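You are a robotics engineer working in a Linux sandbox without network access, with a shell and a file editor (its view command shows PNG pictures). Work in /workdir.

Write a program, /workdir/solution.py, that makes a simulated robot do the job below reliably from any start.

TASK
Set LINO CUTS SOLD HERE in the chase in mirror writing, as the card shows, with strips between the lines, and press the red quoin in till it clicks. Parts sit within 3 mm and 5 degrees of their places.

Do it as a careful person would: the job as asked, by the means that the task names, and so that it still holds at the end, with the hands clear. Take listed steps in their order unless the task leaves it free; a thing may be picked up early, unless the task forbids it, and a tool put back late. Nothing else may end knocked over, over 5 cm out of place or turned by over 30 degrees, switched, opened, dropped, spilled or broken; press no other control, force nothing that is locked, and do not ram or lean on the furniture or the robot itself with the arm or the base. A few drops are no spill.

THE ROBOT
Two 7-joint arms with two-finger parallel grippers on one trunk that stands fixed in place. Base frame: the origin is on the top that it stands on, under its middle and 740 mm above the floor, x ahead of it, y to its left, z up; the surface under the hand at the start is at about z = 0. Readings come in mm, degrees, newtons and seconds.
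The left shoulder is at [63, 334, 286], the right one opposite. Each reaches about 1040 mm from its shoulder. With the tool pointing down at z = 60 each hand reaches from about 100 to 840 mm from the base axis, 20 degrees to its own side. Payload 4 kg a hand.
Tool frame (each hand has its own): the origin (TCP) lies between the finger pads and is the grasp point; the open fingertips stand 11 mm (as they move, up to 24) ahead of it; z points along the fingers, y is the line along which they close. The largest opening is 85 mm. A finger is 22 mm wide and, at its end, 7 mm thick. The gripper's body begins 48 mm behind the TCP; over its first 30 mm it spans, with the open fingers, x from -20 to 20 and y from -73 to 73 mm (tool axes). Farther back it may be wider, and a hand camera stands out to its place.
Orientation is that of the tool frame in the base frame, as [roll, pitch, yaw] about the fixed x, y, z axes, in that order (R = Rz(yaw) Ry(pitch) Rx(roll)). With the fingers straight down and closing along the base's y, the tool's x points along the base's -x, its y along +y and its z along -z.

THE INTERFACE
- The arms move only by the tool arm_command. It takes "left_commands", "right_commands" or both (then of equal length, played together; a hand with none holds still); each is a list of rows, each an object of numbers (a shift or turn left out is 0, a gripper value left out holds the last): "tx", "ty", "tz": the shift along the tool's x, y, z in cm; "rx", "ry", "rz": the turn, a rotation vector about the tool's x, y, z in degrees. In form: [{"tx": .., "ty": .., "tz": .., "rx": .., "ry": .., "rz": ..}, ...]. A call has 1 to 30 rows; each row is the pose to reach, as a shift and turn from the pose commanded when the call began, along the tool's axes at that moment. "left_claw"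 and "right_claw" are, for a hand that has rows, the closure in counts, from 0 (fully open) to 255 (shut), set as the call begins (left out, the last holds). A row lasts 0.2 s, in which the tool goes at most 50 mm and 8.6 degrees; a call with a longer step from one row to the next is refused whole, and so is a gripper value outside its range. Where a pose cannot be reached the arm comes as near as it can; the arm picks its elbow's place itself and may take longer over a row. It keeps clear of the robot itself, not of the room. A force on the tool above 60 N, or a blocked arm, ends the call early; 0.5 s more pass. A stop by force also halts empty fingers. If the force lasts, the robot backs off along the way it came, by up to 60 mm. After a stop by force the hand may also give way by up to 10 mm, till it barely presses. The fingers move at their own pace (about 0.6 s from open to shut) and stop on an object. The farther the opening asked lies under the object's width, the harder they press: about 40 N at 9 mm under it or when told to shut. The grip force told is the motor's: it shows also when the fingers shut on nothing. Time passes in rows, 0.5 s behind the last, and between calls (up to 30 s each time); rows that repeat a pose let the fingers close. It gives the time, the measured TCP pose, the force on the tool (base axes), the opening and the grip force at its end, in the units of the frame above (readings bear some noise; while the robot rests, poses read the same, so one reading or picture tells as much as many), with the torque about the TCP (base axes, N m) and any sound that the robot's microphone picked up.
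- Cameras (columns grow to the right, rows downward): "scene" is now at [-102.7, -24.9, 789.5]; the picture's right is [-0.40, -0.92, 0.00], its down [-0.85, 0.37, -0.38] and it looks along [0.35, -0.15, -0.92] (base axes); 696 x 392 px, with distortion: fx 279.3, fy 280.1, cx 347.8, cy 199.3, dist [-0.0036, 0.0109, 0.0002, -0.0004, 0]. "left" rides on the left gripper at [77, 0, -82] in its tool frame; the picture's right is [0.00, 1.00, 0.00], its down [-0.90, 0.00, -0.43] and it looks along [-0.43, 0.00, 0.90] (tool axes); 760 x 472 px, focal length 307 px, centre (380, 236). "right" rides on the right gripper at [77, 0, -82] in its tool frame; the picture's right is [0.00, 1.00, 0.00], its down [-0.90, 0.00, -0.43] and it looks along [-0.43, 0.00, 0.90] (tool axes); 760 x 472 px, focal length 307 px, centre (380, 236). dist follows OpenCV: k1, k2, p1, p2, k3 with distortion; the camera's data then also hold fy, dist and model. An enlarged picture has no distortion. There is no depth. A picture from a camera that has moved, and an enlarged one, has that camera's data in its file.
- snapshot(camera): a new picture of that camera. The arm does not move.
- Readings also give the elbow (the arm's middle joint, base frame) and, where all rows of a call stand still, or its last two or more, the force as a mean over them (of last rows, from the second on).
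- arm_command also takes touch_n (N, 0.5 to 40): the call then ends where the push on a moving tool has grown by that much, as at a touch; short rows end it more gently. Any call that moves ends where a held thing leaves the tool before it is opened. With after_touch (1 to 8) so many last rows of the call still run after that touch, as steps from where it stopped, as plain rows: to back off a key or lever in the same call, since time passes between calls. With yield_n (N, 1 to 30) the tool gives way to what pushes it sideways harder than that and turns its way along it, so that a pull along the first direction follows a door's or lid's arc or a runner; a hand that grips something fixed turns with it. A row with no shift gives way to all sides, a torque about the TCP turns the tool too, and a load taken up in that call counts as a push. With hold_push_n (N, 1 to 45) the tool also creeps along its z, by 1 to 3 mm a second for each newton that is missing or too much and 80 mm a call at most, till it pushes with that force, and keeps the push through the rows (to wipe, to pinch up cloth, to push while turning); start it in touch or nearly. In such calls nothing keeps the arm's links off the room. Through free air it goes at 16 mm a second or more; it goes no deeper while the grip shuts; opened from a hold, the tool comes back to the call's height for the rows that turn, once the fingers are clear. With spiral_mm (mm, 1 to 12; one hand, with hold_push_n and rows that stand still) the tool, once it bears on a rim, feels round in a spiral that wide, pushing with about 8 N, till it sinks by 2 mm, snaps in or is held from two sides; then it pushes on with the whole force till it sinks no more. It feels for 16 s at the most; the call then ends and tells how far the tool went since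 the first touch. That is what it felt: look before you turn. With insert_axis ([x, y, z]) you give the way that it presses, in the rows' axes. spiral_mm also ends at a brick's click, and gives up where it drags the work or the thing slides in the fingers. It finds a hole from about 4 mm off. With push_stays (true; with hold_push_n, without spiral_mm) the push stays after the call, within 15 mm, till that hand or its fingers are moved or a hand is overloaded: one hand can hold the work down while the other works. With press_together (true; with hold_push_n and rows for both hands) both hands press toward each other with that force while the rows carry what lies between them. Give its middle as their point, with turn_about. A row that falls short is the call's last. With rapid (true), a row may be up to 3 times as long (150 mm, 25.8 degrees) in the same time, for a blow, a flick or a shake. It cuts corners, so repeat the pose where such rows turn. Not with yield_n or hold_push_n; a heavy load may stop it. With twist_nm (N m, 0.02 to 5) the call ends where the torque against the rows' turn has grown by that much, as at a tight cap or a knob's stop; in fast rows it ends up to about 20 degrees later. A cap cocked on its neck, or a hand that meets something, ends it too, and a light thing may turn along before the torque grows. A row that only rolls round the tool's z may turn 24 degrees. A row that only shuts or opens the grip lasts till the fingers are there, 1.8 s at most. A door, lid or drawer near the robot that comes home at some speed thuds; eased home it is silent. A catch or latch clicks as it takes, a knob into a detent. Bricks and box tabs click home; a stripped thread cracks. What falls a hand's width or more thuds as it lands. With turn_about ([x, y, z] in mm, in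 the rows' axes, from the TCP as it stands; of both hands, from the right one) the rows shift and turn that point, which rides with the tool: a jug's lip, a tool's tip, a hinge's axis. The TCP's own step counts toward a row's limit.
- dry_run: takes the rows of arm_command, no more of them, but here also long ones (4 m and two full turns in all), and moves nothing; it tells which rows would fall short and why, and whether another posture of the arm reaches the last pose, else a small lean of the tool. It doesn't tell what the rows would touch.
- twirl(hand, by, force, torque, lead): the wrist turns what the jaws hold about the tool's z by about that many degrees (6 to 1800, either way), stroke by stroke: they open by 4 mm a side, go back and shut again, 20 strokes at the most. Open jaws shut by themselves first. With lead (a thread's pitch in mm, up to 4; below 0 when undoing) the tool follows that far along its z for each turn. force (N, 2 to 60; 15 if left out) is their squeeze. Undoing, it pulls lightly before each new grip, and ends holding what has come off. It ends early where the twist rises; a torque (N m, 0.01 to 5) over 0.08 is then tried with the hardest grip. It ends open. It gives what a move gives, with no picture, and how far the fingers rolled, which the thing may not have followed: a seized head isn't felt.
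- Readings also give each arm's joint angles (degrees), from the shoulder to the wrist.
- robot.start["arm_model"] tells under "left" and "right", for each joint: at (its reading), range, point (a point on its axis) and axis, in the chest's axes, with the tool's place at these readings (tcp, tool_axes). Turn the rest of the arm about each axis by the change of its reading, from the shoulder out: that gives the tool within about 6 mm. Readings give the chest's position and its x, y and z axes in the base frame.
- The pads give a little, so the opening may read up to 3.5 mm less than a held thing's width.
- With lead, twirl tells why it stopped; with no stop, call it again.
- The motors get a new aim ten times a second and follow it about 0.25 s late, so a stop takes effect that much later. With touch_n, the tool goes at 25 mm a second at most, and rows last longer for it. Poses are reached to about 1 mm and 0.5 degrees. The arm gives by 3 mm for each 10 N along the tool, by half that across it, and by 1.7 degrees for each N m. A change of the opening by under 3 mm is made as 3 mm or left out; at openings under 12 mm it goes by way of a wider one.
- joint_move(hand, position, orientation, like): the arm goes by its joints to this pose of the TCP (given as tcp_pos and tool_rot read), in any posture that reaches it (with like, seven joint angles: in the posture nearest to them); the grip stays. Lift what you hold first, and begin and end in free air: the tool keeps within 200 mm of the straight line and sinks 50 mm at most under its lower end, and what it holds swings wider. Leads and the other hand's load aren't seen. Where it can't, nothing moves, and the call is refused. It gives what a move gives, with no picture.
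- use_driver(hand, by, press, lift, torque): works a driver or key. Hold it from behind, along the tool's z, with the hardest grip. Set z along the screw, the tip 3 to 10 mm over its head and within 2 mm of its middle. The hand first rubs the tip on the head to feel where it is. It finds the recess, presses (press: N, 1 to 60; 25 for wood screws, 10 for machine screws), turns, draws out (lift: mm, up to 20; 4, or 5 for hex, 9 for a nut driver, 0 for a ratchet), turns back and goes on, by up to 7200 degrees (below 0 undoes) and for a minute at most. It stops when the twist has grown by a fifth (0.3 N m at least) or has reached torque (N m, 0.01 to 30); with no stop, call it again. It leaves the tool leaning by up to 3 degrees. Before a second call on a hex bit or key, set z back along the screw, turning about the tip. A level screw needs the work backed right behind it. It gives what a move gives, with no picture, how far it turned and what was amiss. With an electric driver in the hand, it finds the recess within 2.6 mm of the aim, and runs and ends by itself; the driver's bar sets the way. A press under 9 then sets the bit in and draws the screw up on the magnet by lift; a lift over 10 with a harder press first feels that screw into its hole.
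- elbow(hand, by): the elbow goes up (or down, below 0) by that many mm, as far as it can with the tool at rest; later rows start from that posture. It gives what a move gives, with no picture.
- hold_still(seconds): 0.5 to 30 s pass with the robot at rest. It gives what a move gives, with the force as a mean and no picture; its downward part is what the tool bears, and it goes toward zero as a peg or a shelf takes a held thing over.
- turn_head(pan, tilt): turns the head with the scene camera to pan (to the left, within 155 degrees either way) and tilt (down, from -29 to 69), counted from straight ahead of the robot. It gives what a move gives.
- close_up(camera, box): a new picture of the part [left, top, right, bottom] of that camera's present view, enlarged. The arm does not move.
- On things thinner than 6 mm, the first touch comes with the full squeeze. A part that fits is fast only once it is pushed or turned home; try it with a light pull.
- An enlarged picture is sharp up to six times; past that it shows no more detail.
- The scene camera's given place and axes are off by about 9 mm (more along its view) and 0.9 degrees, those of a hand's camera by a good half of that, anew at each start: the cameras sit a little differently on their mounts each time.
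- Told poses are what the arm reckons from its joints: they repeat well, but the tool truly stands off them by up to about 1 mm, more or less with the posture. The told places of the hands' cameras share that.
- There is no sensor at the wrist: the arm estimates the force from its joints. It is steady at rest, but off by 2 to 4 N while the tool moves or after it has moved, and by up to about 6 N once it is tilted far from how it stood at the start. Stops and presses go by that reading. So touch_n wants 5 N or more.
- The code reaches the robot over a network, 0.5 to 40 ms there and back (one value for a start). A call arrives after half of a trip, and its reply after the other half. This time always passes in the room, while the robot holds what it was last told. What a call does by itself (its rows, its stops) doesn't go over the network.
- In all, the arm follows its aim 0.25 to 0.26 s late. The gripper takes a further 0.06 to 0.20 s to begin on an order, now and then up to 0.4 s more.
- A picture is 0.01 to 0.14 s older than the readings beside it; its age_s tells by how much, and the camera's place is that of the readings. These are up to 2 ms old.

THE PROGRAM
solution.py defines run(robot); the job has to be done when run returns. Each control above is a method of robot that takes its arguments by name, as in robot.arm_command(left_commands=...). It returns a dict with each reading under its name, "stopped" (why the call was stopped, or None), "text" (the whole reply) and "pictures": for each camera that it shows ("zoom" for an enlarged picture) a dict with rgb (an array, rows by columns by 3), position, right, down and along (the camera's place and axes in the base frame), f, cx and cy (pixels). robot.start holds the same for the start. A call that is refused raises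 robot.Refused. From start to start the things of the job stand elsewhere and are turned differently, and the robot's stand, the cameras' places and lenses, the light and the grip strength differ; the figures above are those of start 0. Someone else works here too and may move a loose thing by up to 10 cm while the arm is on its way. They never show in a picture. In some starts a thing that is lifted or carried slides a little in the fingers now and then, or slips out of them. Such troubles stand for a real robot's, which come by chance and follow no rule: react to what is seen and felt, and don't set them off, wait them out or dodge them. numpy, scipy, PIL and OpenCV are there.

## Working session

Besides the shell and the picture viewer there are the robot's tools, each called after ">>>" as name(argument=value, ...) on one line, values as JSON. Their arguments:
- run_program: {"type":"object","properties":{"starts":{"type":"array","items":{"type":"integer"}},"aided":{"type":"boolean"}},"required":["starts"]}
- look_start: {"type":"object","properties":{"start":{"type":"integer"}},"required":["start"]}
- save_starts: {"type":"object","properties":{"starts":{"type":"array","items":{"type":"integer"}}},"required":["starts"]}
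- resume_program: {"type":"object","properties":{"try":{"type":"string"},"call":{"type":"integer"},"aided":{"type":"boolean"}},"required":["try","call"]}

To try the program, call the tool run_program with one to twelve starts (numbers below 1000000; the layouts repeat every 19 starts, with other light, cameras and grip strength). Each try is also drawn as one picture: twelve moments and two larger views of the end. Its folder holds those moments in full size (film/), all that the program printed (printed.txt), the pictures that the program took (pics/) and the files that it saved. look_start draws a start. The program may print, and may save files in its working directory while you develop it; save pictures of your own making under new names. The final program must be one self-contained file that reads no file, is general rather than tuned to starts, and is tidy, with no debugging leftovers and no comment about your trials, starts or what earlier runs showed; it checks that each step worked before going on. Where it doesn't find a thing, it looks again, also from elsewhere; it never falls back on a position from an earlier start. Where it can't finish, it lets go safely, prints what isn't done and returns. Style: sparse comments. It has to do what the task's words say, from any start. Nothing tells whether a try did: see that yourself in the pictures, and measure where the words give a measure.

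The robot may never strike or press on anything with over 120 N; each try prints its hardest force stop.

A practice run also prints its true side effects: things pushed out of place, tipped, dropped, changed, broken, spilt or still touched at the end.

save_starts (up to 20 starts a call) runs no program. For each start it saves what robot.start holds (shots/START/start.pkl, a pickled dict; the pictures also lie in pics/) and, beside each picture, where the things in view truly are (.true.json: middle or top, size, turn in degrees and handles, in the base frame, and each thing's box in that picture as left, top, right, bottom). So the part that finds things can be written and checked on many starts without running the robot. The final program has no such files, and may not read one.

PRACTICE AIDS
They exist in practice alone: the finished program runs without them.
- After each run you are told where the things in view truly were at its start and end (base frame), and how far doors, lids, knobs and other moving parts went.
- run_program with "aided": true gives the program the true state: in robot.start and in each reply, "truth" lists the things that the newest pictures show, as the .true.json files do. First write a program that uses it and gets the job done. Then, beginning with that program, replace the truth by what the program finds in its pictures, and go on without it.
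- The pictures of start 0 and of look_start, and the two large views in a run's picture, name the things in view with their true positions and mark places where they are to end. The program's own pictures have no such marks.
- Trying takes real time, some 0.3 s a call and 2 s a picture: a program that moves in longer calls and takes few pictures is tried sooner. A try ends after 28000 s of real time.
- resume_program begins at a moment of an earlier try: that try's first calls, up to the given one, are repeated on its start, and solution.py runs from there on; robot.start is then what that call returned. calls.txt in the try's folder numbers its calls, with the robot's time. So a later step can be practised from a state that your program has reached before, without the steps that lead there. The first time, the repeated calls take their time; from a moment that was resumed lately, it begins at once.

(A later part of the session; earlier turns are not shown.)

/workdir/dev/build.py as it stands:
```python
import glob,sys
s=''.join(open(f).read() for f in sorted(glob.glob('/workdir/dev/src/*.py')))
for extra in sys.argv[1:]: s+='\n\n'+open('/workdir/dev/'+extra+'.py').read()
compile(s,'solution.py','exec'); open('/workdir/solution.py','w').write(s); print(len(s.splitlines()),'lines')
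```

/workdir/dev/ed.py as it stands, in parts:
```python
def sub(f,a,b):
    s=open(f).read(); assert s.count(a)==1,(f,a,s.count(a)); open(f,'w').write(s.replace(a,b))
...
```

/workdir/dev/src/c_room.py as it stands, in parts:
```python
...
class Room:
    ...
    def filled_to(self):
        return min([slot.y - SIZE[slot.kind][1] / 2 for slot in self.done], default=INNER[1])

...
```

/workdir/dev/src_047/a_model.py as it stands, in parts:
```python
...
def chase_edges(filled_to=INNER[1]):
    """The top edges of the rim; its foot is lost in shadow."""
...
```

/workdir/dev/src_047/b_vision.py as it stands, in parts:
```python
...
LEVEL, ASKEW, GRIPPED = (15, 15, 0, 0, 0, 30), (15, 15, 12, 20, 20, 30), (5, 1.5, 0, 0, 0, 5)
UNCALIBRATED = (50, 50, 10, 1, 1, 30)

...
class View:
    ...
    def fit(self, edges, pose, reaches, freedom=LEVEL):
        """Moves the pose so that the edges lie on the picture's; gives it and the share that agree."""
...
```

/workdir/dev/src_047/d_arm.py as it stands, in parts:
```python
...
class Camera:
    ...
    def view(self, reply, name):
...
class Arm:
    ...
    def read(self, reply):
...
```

```bash
cd /workdir && cat dev/src/f_job.py
```

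```text
# ---------------------------------------------------------------- the job

class Job:
    def __init__(self, robot):
        self.robot, self.room = robot, Room()
        self.left, self.right = self.arms = [Arm(robot, side, self.room) for side in ("left", "right")]
        self.left.other, self.right.other = self.right, self.left
        self.scene, self.active = Camera(robot, "scene", self.room), self.left
        self.slots, self.unclear, self.vain, self.failed, self.restarts = layout(), [], [], [], 0
        # A picture that shows too little may also make the sums on it fail.
        self.mishaps = Trouble, robot.Refused, ValueError, cv2.error

    # -- finding things

    def see_board(self, camera, view, name):
        pose, score = find_board(view, name)
        if name == "card" and 0.2 < score < 0.75:
            pose, score = find_board(camera.enlarge(apply(pose, (0, 60, 100)), view.grain(pose[:3, 3]) / 1.2), name)
        if score > dict(card=0.45, sheet=0.58)[name]:
            self.room.boards[name] = pose

    def map_room(self):
        room, view = self.room, self.scene.look()
        for name in BOARDS:
            self.see_board(self.scene, view, name)
        if room.boards:
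            room.wall, room.outline = find_wall(view, room.boards), table_outline(view)
        return view

    def get_bearings(self):
        room = self.room
        for pan, tilt in ((0, 62), (-30, 55), (30, 55), (0, 45)):
            self.robot.turn_head(pan=pan, tilt=tilt)
            view = self.map_room()
            room.chase = find_chase(view) if room.chase is None else room.chase
            if room.chase is not None and "sheet" in room.boards:
                break
        else:
            raise Trouble("the chase and the instruction sheet were not both found")
        for arm in self.arms:
            arm.get_clear()
            arm.at_rest = arm.bulk()
        for arm in self.arms:
            arm.park()
        self.map_room()
        self.calibrate_cameras()
        self.find_card()

    def calibrate_cameras(self):
        """Finds how the cameras truly sit, with the chase as the gauge; it must not move meanwhile."""
        room = self.room
        self.find_chase_again()
        before = find_chase(self.scene.enlarge(room.chase[:3, 3], 1.6), room.chase)
        for arm in self.arms:
            arm.calibrated = room.off_wall(SHOULDER[arm.side]) > 250 and self.calibrate_hand(arm)
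        if not any(arm.calibrated for arm in self.arms):
            raise Trouble("neither hand's camera gets a steady view of the chase")
        self.clear_hands()
        view = self.scene.enlarge(room.chase[:3, 3], 1.6)
        after = find_chase(view, room.chase)
        if after is not None:
            if before is not None and apart(before, after) > 6:
                raise Trouble("the chase was moved while it was measured")
            self.scene.fix = calibrate([view], [after], room.chase)[0]
            self.map_room()

    def find_card(self):
        sheet = self.room.boards["sheet"]
        for arm, x in product(self.arms[::-1], (330, 220)):
            if "card" not in self.room.boards:
                self.use(arm)
                if arm.face(apply(sheet, (x, -20, 60)), 420, yaw_of(sheet) + 90):
                    self.see_board(arm.camera, arm.camera.look(), "card")

    def calibrate_hand(self, arm):
        """Corrects a hand's camera from views of the empty chase from all sides; whether they agree."""
        self.use(arm)
        offset = self.room.chase[:3, 3] - SHOULDER[arm.side]
        outward, views, seen = np.degrees(np.arctan2(offset[1], offset[0])), [], []
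        for turn, distance in ((50, 260), (120, 190), (180, 310), (240, 190), (310, 240)):
            if arm.face(self.room.chase[:3, 3], distance, outward + turn):
                view = arm.camera.look()
                chase = find_chase(view, self.room.chase)
                if chase is not None:
                    views.append(view), seen.append(chase)
                    self.room.chase = chase
        if len(views) < 3:
            return False
        fix, chase, misfit = calibrate(views, seen)
        if misfit < 0.6:
            arm.camera.fix, self.room.chase = fix, chase
        return misfit < 0.6

    def find_chase_again(self):
        self.clear_hands()
        chase = find_chase(self.scene.look(), None, self.room.filled_to())
        self.room.chase = self.room.chase if chase is None else chase

    def plausible(self, point):
        """Whether a point is on the table, within an arm's length, and not one that was surveyed in vain."""
        return (self.room.on_table(point, 8)
                and any(np.linalg.norm(point - shoulder) < 1090 for shoulder in SHOULDER.values())
                and all(np.linalg.norm(point - other) > 30 for other in self.vain))

    def accounted(self, name, point):
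        """Whether a spot of colour belongs to a known part; a strip's fringe may pass for wood."""
        return any(part.distance(point) < (11 if colour_of(part.kind) == name else 5 if part.stands_on_table() else -99)
                   for part in self.room.loose)

    def refresh(self, view):
        """Finds anew the known parts that a view shows from near by; those that it found."""
        room = self.room
        room.loose = [part for part in room.loose if view.from_above(part.middle(), 2, 2.5)["table"].mean() < 0.6]
        near = [part for part in room.loose if view.grain(part.middle()) < 1.1 and view.shows(part.middle())[0]]
        return [part for part in near if part.sure and find_again(view, part)]

    def identify_stray(self, view, name, point):
        """The missing part that lies at a spot, tipped over or on the chase; or None."""
        room, kinds = self.room, tuple(kind for kind in self.missing() if colour_of(kind) == name)
        if not 0 < len(kinds) < 3:
            return None
        quoin = Part("quoin", room.chase @ self.slots[-1].pose)
        if name == "quoin" and quoin.distance(point) < 11:
            return quoin if len(self.remaining()) == 1 and sits_at(view, name, quoin.pose) else None
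        part = identify(view, kinds, point, BED) if on_chase(room.chase, point) else None
        if part:
            return Part(part.kind, part.pose, room.lies_level(part))
        _, share, pose, kind = lyings([view], kinds, point, room.floors(point))[0]
        return Part(kind, pose, sure=False) if share > 0.4 else None

    def survey(self, part):
        """Makes sure how a tipped or stray part lies, with views from above and from three sides."""
        point, views = part.middle(), []
        arm = self.face(point, 190)
        if arm:
            views, yaw = [arm.camera.look()], state_of(arm.aim)[3]
            views += [arm.camera.look() for turn in (0, 120, 240) if arm.face(point, 190, yaw + turn, 33)]
        self.room.loose.remove(part)
        kinds = [kind for kind in self.missing() if colour_of(kind) == colour_of(part.kind)]
        found = views and kinds and locate(views, kinds, point)
        if found:
            self.room.loose.append(found)
        else:
            self.vain.append(point)

    def look_around(self, camera):
        """Brings the list of loose parts up to date with all that a camera shows."""
        room, view = self.room, camera.look()
        self.refresh(view)
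        closes, doubtful = [], []
        for name, point in spots(view, (room.outline.min(0), room.outline.max(0)), room.chase):
            wanted = self.plausible(point) and (name != "quoin" or name in self.missing())
            if not wanted or view.grain(point) > (2 if camera.arm else 5.5) or self.accounted(name, point):
                continue
            ring = point + (35 if name == "wood" else 70) * np.array([(1, 0, 0), (-1, 0, 0), (0, 1, 0), (0, -1, 0)])
            close = next((close for close in closes if close.shows(ring).all()), None)
            if close is None:
                close = camera.enlarge(point, view.grain(point) / 0.7)
                closes.append(close)
            part = None if on_chase(room.chase, point) else identify(close, kinds_of(name), point)
            if part and not on_chase(room.chase, part.outline(), -2).any():
                room.loose = [other for other in room.loose if apart(other.pose, part.pose) > 14] + [part]
            doubtful.append((name, point, close))
        self.unclear = []
        for name, point, close in doubtful:
            if not self.accounted(name, point):
                part = self.identify_stray(close, name, point)
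                room.loose += [part] if part else []
                self.unclear += [] if part else [point]

    def balance(self):
        """For each kind, how many more parts are needed than are known."""
        counts = Counter(slot.kind for slot in self.remaining())
        counts.subtract(part.kind for part in self.room.loose)
        return counts

    def missing(self):
        return list(+self.balance())

    def surplus(self):
        """The loose parts of which there seem to be too many, so that one may have been misread."""
        return [part for part in self.room.loose if self.balance()[part.kind] < 0]

    def face(self, point, distance):
        """The arm that has brought its camera over a point, or None."""
        for arm in sorted(self.arms, key=lambda arm: abs(np.linalg.norm(point - SHOULDER[arm.side]) - 500)
                          + 400 * (not arm.calibrated) + 80 * (arm is not self.active)):
            self.use(arm)
            if arm.face(point, distance):
                return arm
        return None

    def hiding_places(self):
        """Places on the table that the scene camera does not see, those near the chase first."""
        bare, points = table_map(self.scene.look())
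        hidden = points[::8, ::8][cv2.blur(bare.astype(np.float32), (9, 9))[::8, ::8] < 0.3]
        hidden = [point for point in hidden if self.plausible(point) and self.room.off_wall(point) > 150]
        return sorted(hidden, key=lambda point: np.linalg.norm(point - self.room.chase[:3, 3]))

    def search(self):
        """Looks for the missing parts, first with the scene camera and then with the hands."""
        self.clear_hands()
        self.look_around(self.scene)
        places, visited = self.unclear + self.hiding_places() if self.missing() else [], []
        while self.missing():
            left = [point for point in [part.middle() for part in self.surplus()] + places
                    if all(np.linalg.norm(point - other) > 110 for other in visited)]
            if not left:
                return self.start_over(f"no {self.missing()[0]} was found")
            visited.append(left[0])
            arm = self.face(left[0], 260)
            if arm:
                doubted = [part for part in self.surplus() if part.distance(left[0]) < 110]
                self.room.loose = [part for part in self.room.loose if part not in doubted]
                self.look_around(arm.camera)

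    def start_over(self, reason):
        """Forgets all that is known of the loose parts, unless that has not helped before."""
        self.restarts += 1
        if self.restarts > 2:
            raise Lost(reason)
        self.room.loose, self.vain, self.room.doubt = [], [], DOUBT

    # -- handling parts

    def use(self, arm):
        arm.other.park()
        self.active = arm

    def clear_hands(self):
        self.active.park()
        self.active.other.park()

    def slot_plans(self, part, slot, shift=(0, 0, 0)):
        """(cost, arm, grip, flip) for each way to hold a part in its slot, leaning only if the slot needs it."""
        place, plans = frame(*shift) @ self.room.chase @ frame(slot.x, slot.y - slot.setback, BED), []
        for lean in (0, 6, 12, 18):
            flips, grips = zip(*setting_grips(part, lean))
            goals = [place @ frame(yaw=flip) for flip in flips]
            for arm in (arm for arm in self.arms if arm.calibrated):
                costs = strain(arm, grips, goals, self.room.chase, 6) + 12 * (arm is not self.active)
                plans += [(cost + grip.cost + self.penalty(arm, grip, goal), arm, grip, flip)
                          for cost, grip, flip, goal in zip(costs, grips, flips, goals) if np.isfinite(cost)]
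            if plans:
                break
        return plans

    def in_reach(self, slot, shift=(0, 0, 0)):
        return bool(self.slot_plans(Part(slot.kind, frame()), slot, shift))

    def setting_plans(self, part, slot):
        """Those of the slot's plans with which the part can be taken from where it lies."""
        plans, ready = [], part.sure and self.room.lies_level(part)
        for arm, group in groupby(self.slot_plans(part, slot) if ready else [], lambda plan: plan[1]):
            costs, _, grips, flips = zip(*group)
            costs += strain(arm, grips, [part.pose] * len(grips), part)
            plans += [(cost + self.penalty(arm, grip, part.pose), arm, grip, flip)
                      for cost, grip, flip in zip(costs, grips, flips) if np.isfinite(cost)]
        return plans

    def fetching_plans(self, part, turns):
        """(cost, arm, grip, stance) for each way to take a part and lay it down so that it needs so many more turns."""
        keen, plans = self.room.doubt < DOUBT, []
        grips = turning_grips(part, keen) if part.turns_needed() else fetching_grips(part)
        for arm in self.arms:
            for cost, grip in zip(strain(arm, grips, [part.pose] * len(grips), part), grips):
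                if np.isfinite(cost):
                    cost += grip.cost + self.penalty(arm, grip, part.pose) + 150 * (not arm.calibrated)
                    plans += [(cost + slant(lying.pose @ grip.pose @ DOWN) / 2, arm, grip, lying.pose)
                              for lying in landings(grip) if lying.turns_needed() == turns]
        return plans

    def penalty(self, arm, grip, pose):
        """Ways to hold a part at a pose that are like those that have failed there are tried last."""
        tool = pose @ grip.pose
        return sum(60 for side, failed in self.failed if side == arm.side and apart(failed, tool) < 15
                   and np.linalg.norm(untwist(relative(failed, tool))[3:]) < 15)

    def free_places(self, kind):
        """Bare places on the table with room for such a part, those near the chase first."""
        bare, points = table_map(self.scene.look())
        room, needed = cv2.distanceTransform(bare, cv2.DIST_L2, 5)[::5, ::5] * 5, 50 if kind in WIDTH else 75
        places = [point for point in points[::5, ::5][room > needed]
                  if all(part.distance(point) > needed for part in self.room.loose)]
        return sorted(places, key=lambda point: np.linalg.norm(point - self.room.chase[:3, 3]))[:200:2]

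    def prospects(self, part):
        """How hard it is to take the next step with a part that lies so."""
        slot = next((slot for slot in self.remaining() if slot.kind == part.kind), None)
        if part.turns_needed():
< truncated lines 293-345 >
...room.loose.remove(part)
            if arm.follow(arm.line([frame(z=-4) @ tool], 2), touch_n=6):
                pressed = frame(z=-2) @ arm.aim
                arm.follow(arm.line([pressed, frame(*shift) @ pressed], 3), touch_n=25)
            arm.rise()
        return bool(plan)

    def shift_chase(self):
        """Slides the chase to where the hands reach all the places that are left in it; whether there is a way."""
        room, slots = self.room, self.remaining()
        shifts = (shift for shift in room.chase_shifts() if all(self.in_reach(slot, shift) for slot in slots))
        plan = self.prepare_slide(room.chase @ rim_tools(room.filled_to()), shifts, 24, room.chase)
        if plan:
            arm, (tool, shift) = self.active, plan
            if arm.follow(arm.line([tool], 3), touch_n=8):
                raise Trouble("the fingers met something on their way down to the chase")
            arm.grip(0)
            arm.follow(arm.line([frame(*shift) @ tool], 3), touch_n=25)
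            arm.let_go(24 - arm.gap)
            room.chase = frame(*(arm.tool - tool)[:2, 3]) @ room.chase
            self.take_stock()
        return bool(plan)

    def make_room(self, slot):
        """For a slot that no hand reaches: goes nearer to what stands around, or shifts the chase."""
        room = self.room
        if room.doubt < DOUBT and self.shift_chase():
            room.doubt = DOUBT
        elif room.doubt > 1:
            room.doubt -= 4.5
        else:
            raise Lost(f"no hand reaches the place of the {slot.kind}")

    def bring_near(self, parts):
        """Fetches one of the parts; if all are hemmed in, shifts a neighbour, goes nearer to the boards or drags it."""
        room = self.room
        for part in parts:
            if not part.sure:
                return self.survey(part)
        if self.fetch(parts):
            return
        neighbours = [other for other in room.loose if other.sure and other not in parts
                      and any(apart(other.pose, part.pose) < 90 for part in parts)]
        if any(self.fetch([other]) for other in neighbours):
            return
        if room.doubt < 1 and any(self.drag(part) for part in parts if not on_chase(room.chase, part.middle())):
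            room.doubt = DOUBT
            return
        room.doubt -= 4.5
        if room.doubt < -5:
            self.start_over(f"no hand can get at the {parts[0].kind}")

    def approach(self, arm, grip):
        """Brings the open hand over a part and looks; whether the grip can be made as planned."""
        part, planned = grip.part, grip.part.pose
        self.use(arm)
        self.failed.append((arm.side, planned @ grip.pose))
        arm.travel(grip.tools(planned)[-1], grip.opening)
        view = arm.camera.look()
        found = part in self.refresh(view)
        hidden = part in self.room.loose and part.stands_on_table() and not view.unscreened(part.outline()).all()
        if not found and not hidden:
            self.room.loose = [other for other in self.room.loose if other is not part]
            self.look_around(arm.camera)
            return False
        self.failed.pop()
        shift, turn = np.linalg.norm(untwist(relative(planned, part.pose)).reshape(2, 3), axis=1)
        if shift > 20 or turn > 10:
            return False
        return min(gap.min() for gap in arm.room_at(grip.tools(part.pose), hand_shape(grip.opening), part)) > -1

    def pick(self, arm, grip):
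        part = grip.part
        low, _, high = grip.tools(part.pose)
        self.failed.append((arm.side, low))
        self.room.loose.remove(part)
        arm.follow(arm.line([frame(z=-HOVER / 3) @ high], 12))
        stopped = arm.follow(arm.line([low], 4.5), touch_n=8)
        if stopped:
            raise Trouble(f"the fingers met something on their way down to the {part.kind}")
        arm.grip(max(grip.width - 12, 0))
        if not -5 < arm.gap - grip.width < 8:
            arm.let_go(grip.opening - arm.gap)
            raise Trouble(f"the fingers did not close squarely on the {part.kind}")
        arm.held, arm.seen = Part(part.kind, relative(arm.tool, part.pose)), None
        self.failed.pop()

    def put_down(self, arm, places):
        held = arm.held
        arm.rise(HOVER)
        goals = [frame(z=HOVER) @ pose @ np.linalg.inv(held.pose) for _, pose in places]
        if not places or not arm.travel_to_best(goals, [cost for cost, _ in places]):
            raise Trouble(f"there is no way to put the {held.kind} down")
        low = frame(z=-HOVER) @ arm.aim
        arm.follow(arm.line([frame(z=12) @ low], 10))
        arm.follow(arm.line([low], 2), touch_n=6)
        reached = min((pose for _, pose in places), key=lambda pose: abs(pose - low @ held.pose).sum())
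        self.room.loose.append(settled(held.kind, reached))
        arm.let_go(12)
        if abs(arm.aim[2, 1]) > 0.5:
            # One finger is under the part and would lift it again.
            arm.follow(arm.line([arm.aim @ frame(z=-14)], 3))
        arm.rise()

    def see_chase(self, view, slot):
        """Finds the chase anew, most truly at the slot."""
        edges = chase_edges(self.room.filled_to())
        rough, _ = view.fit(edges, self.room.chase, (6, 3))
        chase, share = view.fit(edges, rough, (2, 1.2), (5, 5, 0.3, 0.3, 0.3, 3))
        ends, _, _, visible = view.edge_points(edges[edges[:, 3] != 0], chase, 1.2)
        if share < 0.42 or len(ends) < 0.6 * visible.sum():
            raise Trouble("the chase is not where it was")
        self.room.chase = frame(*apply(chase, (slot.x, slot.y, RIM))[:2], 0, yaw_of(chase)) @ frame(-slot.x, -slot.y)
        return self.room.chase

    def place(self, arm, slot, flip):
        def tool(pose):
            return self.room.chase @ pose @ frame(yaw=flip) @ np.linalg.inv(arm.held.pose)

        arm.see_held()
        arm.rise(HOVER)
        arm.travel(tool(frame(slot.x - 3, slot.y - slot.setback - 3, HOVER)))
        self.failed.append((arm.side, arm.aim))
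        self.see_chase(arm.camera.look(), slot)
        arm.see_held()
        first, *tools = [tool(pose) for pose in slot.way_in()]
        arm.follow(arm.line([first], 8))
        for force in (12, 18, 24):
            stopped = arm.follow(arm.line(tools, 2.5), touch_n=force)
            now, goal = (apply(pose, arm.held.pose[:3, 3]) for pose in (arm.tool, tools[-1]))
            if now[2] < BED + 2.3 or slot.kind != "strip" and (not stopped or now[2] < BED + 5):
                self.failed.pop()
                arm.let_go(8)
                return arm.rise(HOVER)
            if now[2] > RIM - 1.2:
                break
            # It has entered but rubs, and the hand has given way; or a strip's free end has caught on the rim.
            shift = now - goal + 2 * (slot.kind == "strip") * self.room.chase[:3, 0]
            tools = [frame(*shift) @ tools[-1], frame(*shift[:2]) @ tools[-1]]
        raise Trouble(f"the {slot.kind} met something on its way in")

    def push_strip(self, arm, slot, setback):
        """Slides the strip up to the line with the thin ends of the shut fingers, and draws them well back."""
        def tips(back, z=BED + 7):
            return arm.tips_at(apply(self.room.chase, (0, slot.y - 15 - back, z)))

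        arm.follow(arm.line([tips(setback + 7, 34)], 6), 0)
        stopped = arm.follow(arm.line([tips(setback + 7), tips(6)], 4), touch_n=10)
        if not stopped:
            arm.follow(arm.line([tips(-2)], 1), touch_n=8)
        away = frame(*-9 * self.room.chase[:3, 1]) @ arm.aim
        arm.follow(arm.line([away], 4) + [away] + arm.line([frame(z=HOVER) @ away], 10, away), touch_n=25)

    def press_quoin(self, arm, slot):
        """Presses on the quoin's knob with the shut fingers, harder each time, until it clicks and stays in."""
        top = arm.tips_at(apply(self.room.chase @ slot.pose, (0, 0, KNOB[2])))
        for _ in range(3):
            arm.follow(arm.line([frame(z=16) @ top], 6) + [frame(z=16) @ top] * 3, 0)
            arm.follow(arm.line([top], 1.5), touch_n=6)
            for force in (18, 27, 36, 45, 45):
                arm.follow([arm.aim] * 12, hold_push_n=force, insert_axis=(-arm.aim[2, :3]).tolist())
                if self.room.locked:
                    break
            # The arm has given under the push, which is eased off slowly.
            arm.follow(arm.line([frame(z=force / 2 + 3) @ arm.aim], force / 30))
            arm.rise()
            if self.room.locked:
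                return
        raise Trouble("the quoin does not click in")

    def misplaced(self, arm, slots):
        """The slots whose part is not seen in place, neither from here nor from two other sides."""
        for turn in (None, 60, -120):
            middle = apply(self.room.chase, np.mean([slot.pose[:3, 3] for slot in slots], axis=0))
            if turn is None or arm.face(middle, 210, state_of(arm.aim)[3] + turn):
                view = arm.camera.look()
                slots = [slot for slot in slots if not sits_at(view, slot.kind, self.see_chase(view, slot) @ slot.pose)]
            if not slots:
                break
        return slots

    def finish(self, arm, slot, setback):
        """Pushes a strip or the quoin home, and checks that the part sits in its place."""
        if slot.kind == "quoin":
            self.press_quoin(arm, slot)
        for _ in range(3 if slot.kind == "strip" else 1):
            over = arm.aim
            if slot.kind == "strip":
                self.push_strip(arm, slot, setback)
            if not self.misplaced(arm, [slot]):
                return self.room.done.append(slot)
            arm.travel(frame(z=15) @ over)
        raise Trouble(f"the {slot.kind} does not sit in its place")

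    def lies_ready(self, part, slot):
        """Whether a part lies in its place, or in the chase so that it only has to be pushed home."""
        place = relative(self.room.chase @ slot.pose, part.pose)
        (x, y, z), turn = place[:3, 3], abs(yaw_of(place))
        turn = min(turn, 180 - turn) if slot.kind in SYMMETRIC else turn
        leeway, most_turn = (2.5, 4.5) if slot.kind in WIDTH else (4.5, 11)
        behind = slot.y + INNER[1] - 32 if slot.kind == "strip" else leeway
        return (part.kind == slot.kind and max(turn, slant(place)) < most_turn
                and abs(x) < leeway and -behind < y < leeway and z < leeway + 1.5)

    def finish_in_place(self, part, slot):
        room = self.room
        _, arm, grip, flip = min(self.slot_plans(part, slot), key=lambda plan: plan[0])
        setback = max(slot.y - relative(room.chase, part.pose)[1, 3], 0)
        self.use(arm)
        arm.travel(room.chase @ frame(slot.x, slot.y - setback, HOVER, flip) @ grip.pose)
        self.see_chase(arm.camera.look(), slot)
        room.loose.remove(part)
        self.finish(arm, slot, setback)

    def advance(self, slot):
        """Sets the slot's part, or else takes a step toward it."""
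        if self.missing():
            return self.search()
        if not self.in_reach(slot):
            return self.make_room(slot)
        parts = self.room.strays()[:1] or [part for part in self.room.loose if part.kind == slot.kind]
        plans = [plan for part in parts if part.kind == slot.kind for plan in self.setting_plans(part, slot)]
        if self.lies_ready(parts[0], slot) and not (plans and slot.kind in WIDTH):
            return self.finish_in_place(parts[0], slot)
        if not plans:
            return self.bring_near(parts)
        _, arm, grip, flip = min(plans, key=lambda plan: plan[0])
        if self.approach(arm, grip):
            self.pick(arm, grip)
            self.place(arm, slot, flip)
            self.finish(arm, slot, slot.setback)

    def empty_hand(self):
        arm = self.active
        if arm.held:
            arm.rise(HOVER)
            now = Part(arm.held.kind, arm.tool @ arm.held.pose)
            grip = Grip(now, frame(), arm.width, 7, 0)
            grip.pose, places = np.linalg.inv(arm.held.pose), self.free_places(now.kind)
            options = [self.resting_places(arm, grip, lying.pose, places) for lying in landings(grip)]
            self.put_down(arm, sum(options, []))
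        arm.rise()

    def take_stock(self):
        """After a mishap: empties the hand, and finds the chase, what is set in it and the loose parts anew."""
        room = self.room
        self.empty_hand()
        self.find_chase_again()
        self.look_around(self.scene)
        arm = self.face(room.chase[:3, 3], 240)
        if arm and arm.calibrated:
            latest = [slot for slot in room.done if slot.y < room.filled_to() + 20]
            wrong = self.misplaced(arm, latest) if latest else []
            room.done = [slot for slot in room.done if slot not in wrong]
            room.loose = [part for part in room.loose if part not in room.strays()]
            self.look_around(arm.camera)

    def inspect(self):
        """Looks the locked forme over and takes the hands away."""
        room = self.room
        arm = self.face(room.chase[:3, 3], 240) or self.active
        wrong = self.misplaced(arm, [slot for slot in self.slots if slot.kind != "strip"])
        self.clear_hands()
        if not room.locked:
            room.done.remove(self.slots[-1])
            raise Trouble("the quoin has come loose")
        if wrong:
            room.done = [slot for slot in room.done if slot not in wrong]
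            raise Lost("not every part is in its place")

    def remaining(self):
        return [slot for slot in self.slots if slot not in self.room.done]

    def work(self):
        tries, ready, shaken = Counter(), False, False
        while True:
            slot = next(iter(self.remaining()), None)
            tries[slot] += 1 if ready else 6
            if tries[slot] > 30:
                raise Lost("too many tries have failed")
            try:
                if not ready:
                    self.get_bearings()
                    tries.clear()
                elif shaken:
                    self.take_stock()
                elif slot:
                    self.room.doubt = DOUBT if tries[slot] == 1 else self.room.doubt
                    self.advance(slot)
                else:
                    return self.inspect()
                ready, shaken = True, False
            except self.mishaps as trouble:
                print(f"Trying again: {trouble}.")
                shaken = True

    def give_up(self):
        for step in (self.empty_hand, self.active.lay_down, self.clear_hands):
            with suppress(Lost, *self.mishaps):
                if self.room.wall is not None and self.room.chase is not None:
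                    step()


def run(robot):
    job = Job(robot)
    try:
        job.work()
        print("Done: the lines are set and the quoin has clicked in.")
    except Lost as reason:
        job.give_up()
        print(f"Not done: {reason}. Not in place: {', '.join(slot.kind for slot in job.remaining()) or 'nothing'}.")
```

```bash
cd /workdir && cat dev/ed.py && grep -n "def fit" -A26 dev/src/b_vision.py && cat > /tmp/e1.py <<'EOF'
exec(open('/workdir/dev/ed.py').read())
sub(J,'''        """Finds the chase anew, most truly at the slot."""
        edges = chase_edges(self.room.filled_to())
        rough, _ = view.fit(edges, self.room.chase, (6, 3))
        chase, share = view.fit(edges, rough, (2, 1.2), (5, 5, 0.3, 0.3, 0.3, 3))
''','''        """Finds the chase anew, most truly at the slot; a fit that lets it tilt counts only if it is far better."""
        edges = chase_edges(self.room.filled_to())
        roughs = view.fit(edges, self.room.chase, (6, 3)), view.fit(edges, self.room.chase, (6, 4, 3), TILTING)
        level, tilted = (view.fit(edges, rough, (2, 1.2), (5, 5, 0.3, 0.3, 0.3, 3)) for rough, _ in roughs)
        chase, share = tilted if tilted[1] > level[1] + 0.15 else level
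''')
sub(V,'UNCALIBRATED = (50, 50, 10, 1, 1, 30)','UNCALIBRATED, TILTING = (50, 50, 10, 1, 1, 30), (15, 15, 2, 1, 1, 30)')
EOF
python3 /tmp/e1.py && awk 'length>120' dev/src/*.py; python3 dev/build.py debug && cp -r dev/src dev/src_049 && cat dev/res141.py
```

```text
def sub(f,a,b):
    s=open(f).read(); assert s.count(a)==1,(f,a,s.count(a)); open(f,'w').write(s.replace(a,b))
def between(f,a,b,new):
    s=open(f).read(); i=s.index(a); j=s.index(b,i) if b else len(s); open(f,'w').write(s[:i]+new+s[j:])
M='dev/src/a_model.py'; V='dev/src/b_vision.py'; R='dev/src/c_room.py'; A='dev/src/d_arm.py'; P='dev/src/e_plan.py'; J='dev/src/f_job.py'; D='dev/debug.py'
133:    def fit(self, edges, pose, reaches, freedom=LEVEL):
134-        """Moves the pose so that the edges lie on the picture's; gives it and the share that agree."""
135-        freedom, change = np.array(freedom, float), np.zeros(6)
136-        grain = self.grain(pose[:3, 3])
137-        noise = self.bleed * max(0.35, 0.08 / grain)
138-        for reach in reaches:
139-            model, pixels, across, visible = self.edge_points(edges, pose @ twist(change), reach)
140-            if len(model) < 15:
141-                return pose, 0.0
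142-
143-            def misfit(vector):
144-                return ((self.project(apply(pose @ twist(vector), model)) - pixels) * across).sum(1)
145-
146-            for spread in np.maximum(np.array([1, 0.5, 0.25, 0.1]) * reach / grain, 2 * noise):
147-                errors = misfit(change)
148-                jacobian = np.column_stack([(misfit(change + 0.01 * axis) - errors) / 0.01 for axis in np.eye(6)])
149-                weights = 0.1 / noise ** 2 / (1 + (errors / spread) ** 2) ** 2
150-                stiffness = 1 / np.maximum(freedom, 1e-5) ** 2
151-                normal = jacobian.T @ (weights[:, None] * jacobian) + np.diag(stiffness)
152-                change = change - np.linalg.solve(normal, jacobian.T @ (weights * errors) + stiffness * change)
153-        agree = (abs(misfit(change)) < self.bleed * max(0.9, 0.45 / grain)).sum()
154-        return pose @ twist(change), agree / max(visible.sum(), 0.4 * len(visible))
155-
156-
157:def fit_part(view, kind, pose, reaches, freedom):
158-    """Like View.fit; the top and the foot of a long part's end look alike, so both readings are tried."""
159-    edges = part_edges(kind)
160-    pose, share = view.fit(edges, pose, reaches, freedom)
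161-    if kind in WIDTH:
162-        return pose, share
163-    fits = [view.fit(edges, pose @ frame(x=shift), (1.2, reaches[-1]), freedom) for shift in (0, -1.6, 1.6, -3.2, 3.2)]
164-    return max(fits, key=lambda fit: fit[1])
165-
166-
167-def stencil(kind, x, y):
168-    """What the colour masks should show over a thing: (mask's name, values, where they count)."""
169-    def within(half_x, half_y):
170-        return np.minimum(ramp(half_x - abs(x), -1, 1), ramp(half_y - abs(y), -1, 1))
171-
172-    if kind == "chase":
173-        around, whole = within(OUTER[0] + 20, OUTER[1] + 20), within(*OUTER)
174-        return [("table", 1 - whole, around), ("dark", whole, around - within(*INNER)),
175-                ("quoin", within(*INNER) * (y < MARK), whole)]
176-    half_x, half_y = SIZE[kind][0] / 2, SIZE[kind][1] / 2
177-    if kind in WIDTH:
178-        ink = sample(cv2.GaussianBlur(glyph(kind), (0, 0), 8), np.dstack([x, y]) * 10 + 200)
179-        return [("bright", 1 - ink, within(half_x - 0.5, half_y - 0.5)), ("grey", ink, np.hypot(x, y) < 20)]
180-    return [(kind, within(half_x + 2, half_y + 2), within(half_x + 14, half_y + 14))]
181-
182-
183-@lru_cache(None)
2159 lines
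def _bearings(self):
    r = self.room
    self.left.camera.fix = np.array([0.51, 4.27, 2.79, 0.44, 0.32, 0.29]); self.right.camera.fix = np.array([2.21, -5.06, 1.97, -0.18, -0.25, 0.08])
    self.scene.fix = np.array([-6.01, -6.68, -10.81, 0.01, 1.05, 0.12]); self.left.calibrated = self.right.calibrated = True
    r.chase = frame(283.9, -138.1, 0, -88.1); r.boards = dict(sheet=frame(498, -62, 0, -97), card=frame(494, -488, 0, -91)); r.wall = frame(750, 0, 0, -90)
    r.done = self.slots[:1]; r.doubt = DOUBT; r.outline = table_outline(self.scene.look())
    for a in self.arms: a.parked = True
    self.active = self.right
    self.take_stock()
    self.slots = self.slots
Job.get_bearings = _bearings
_finish = Job.finish
def _fin(self, arm, slot, setback):
    _finish(self, arm, slot, setback); raise Lost('enough')
Job.finish = _fin
```

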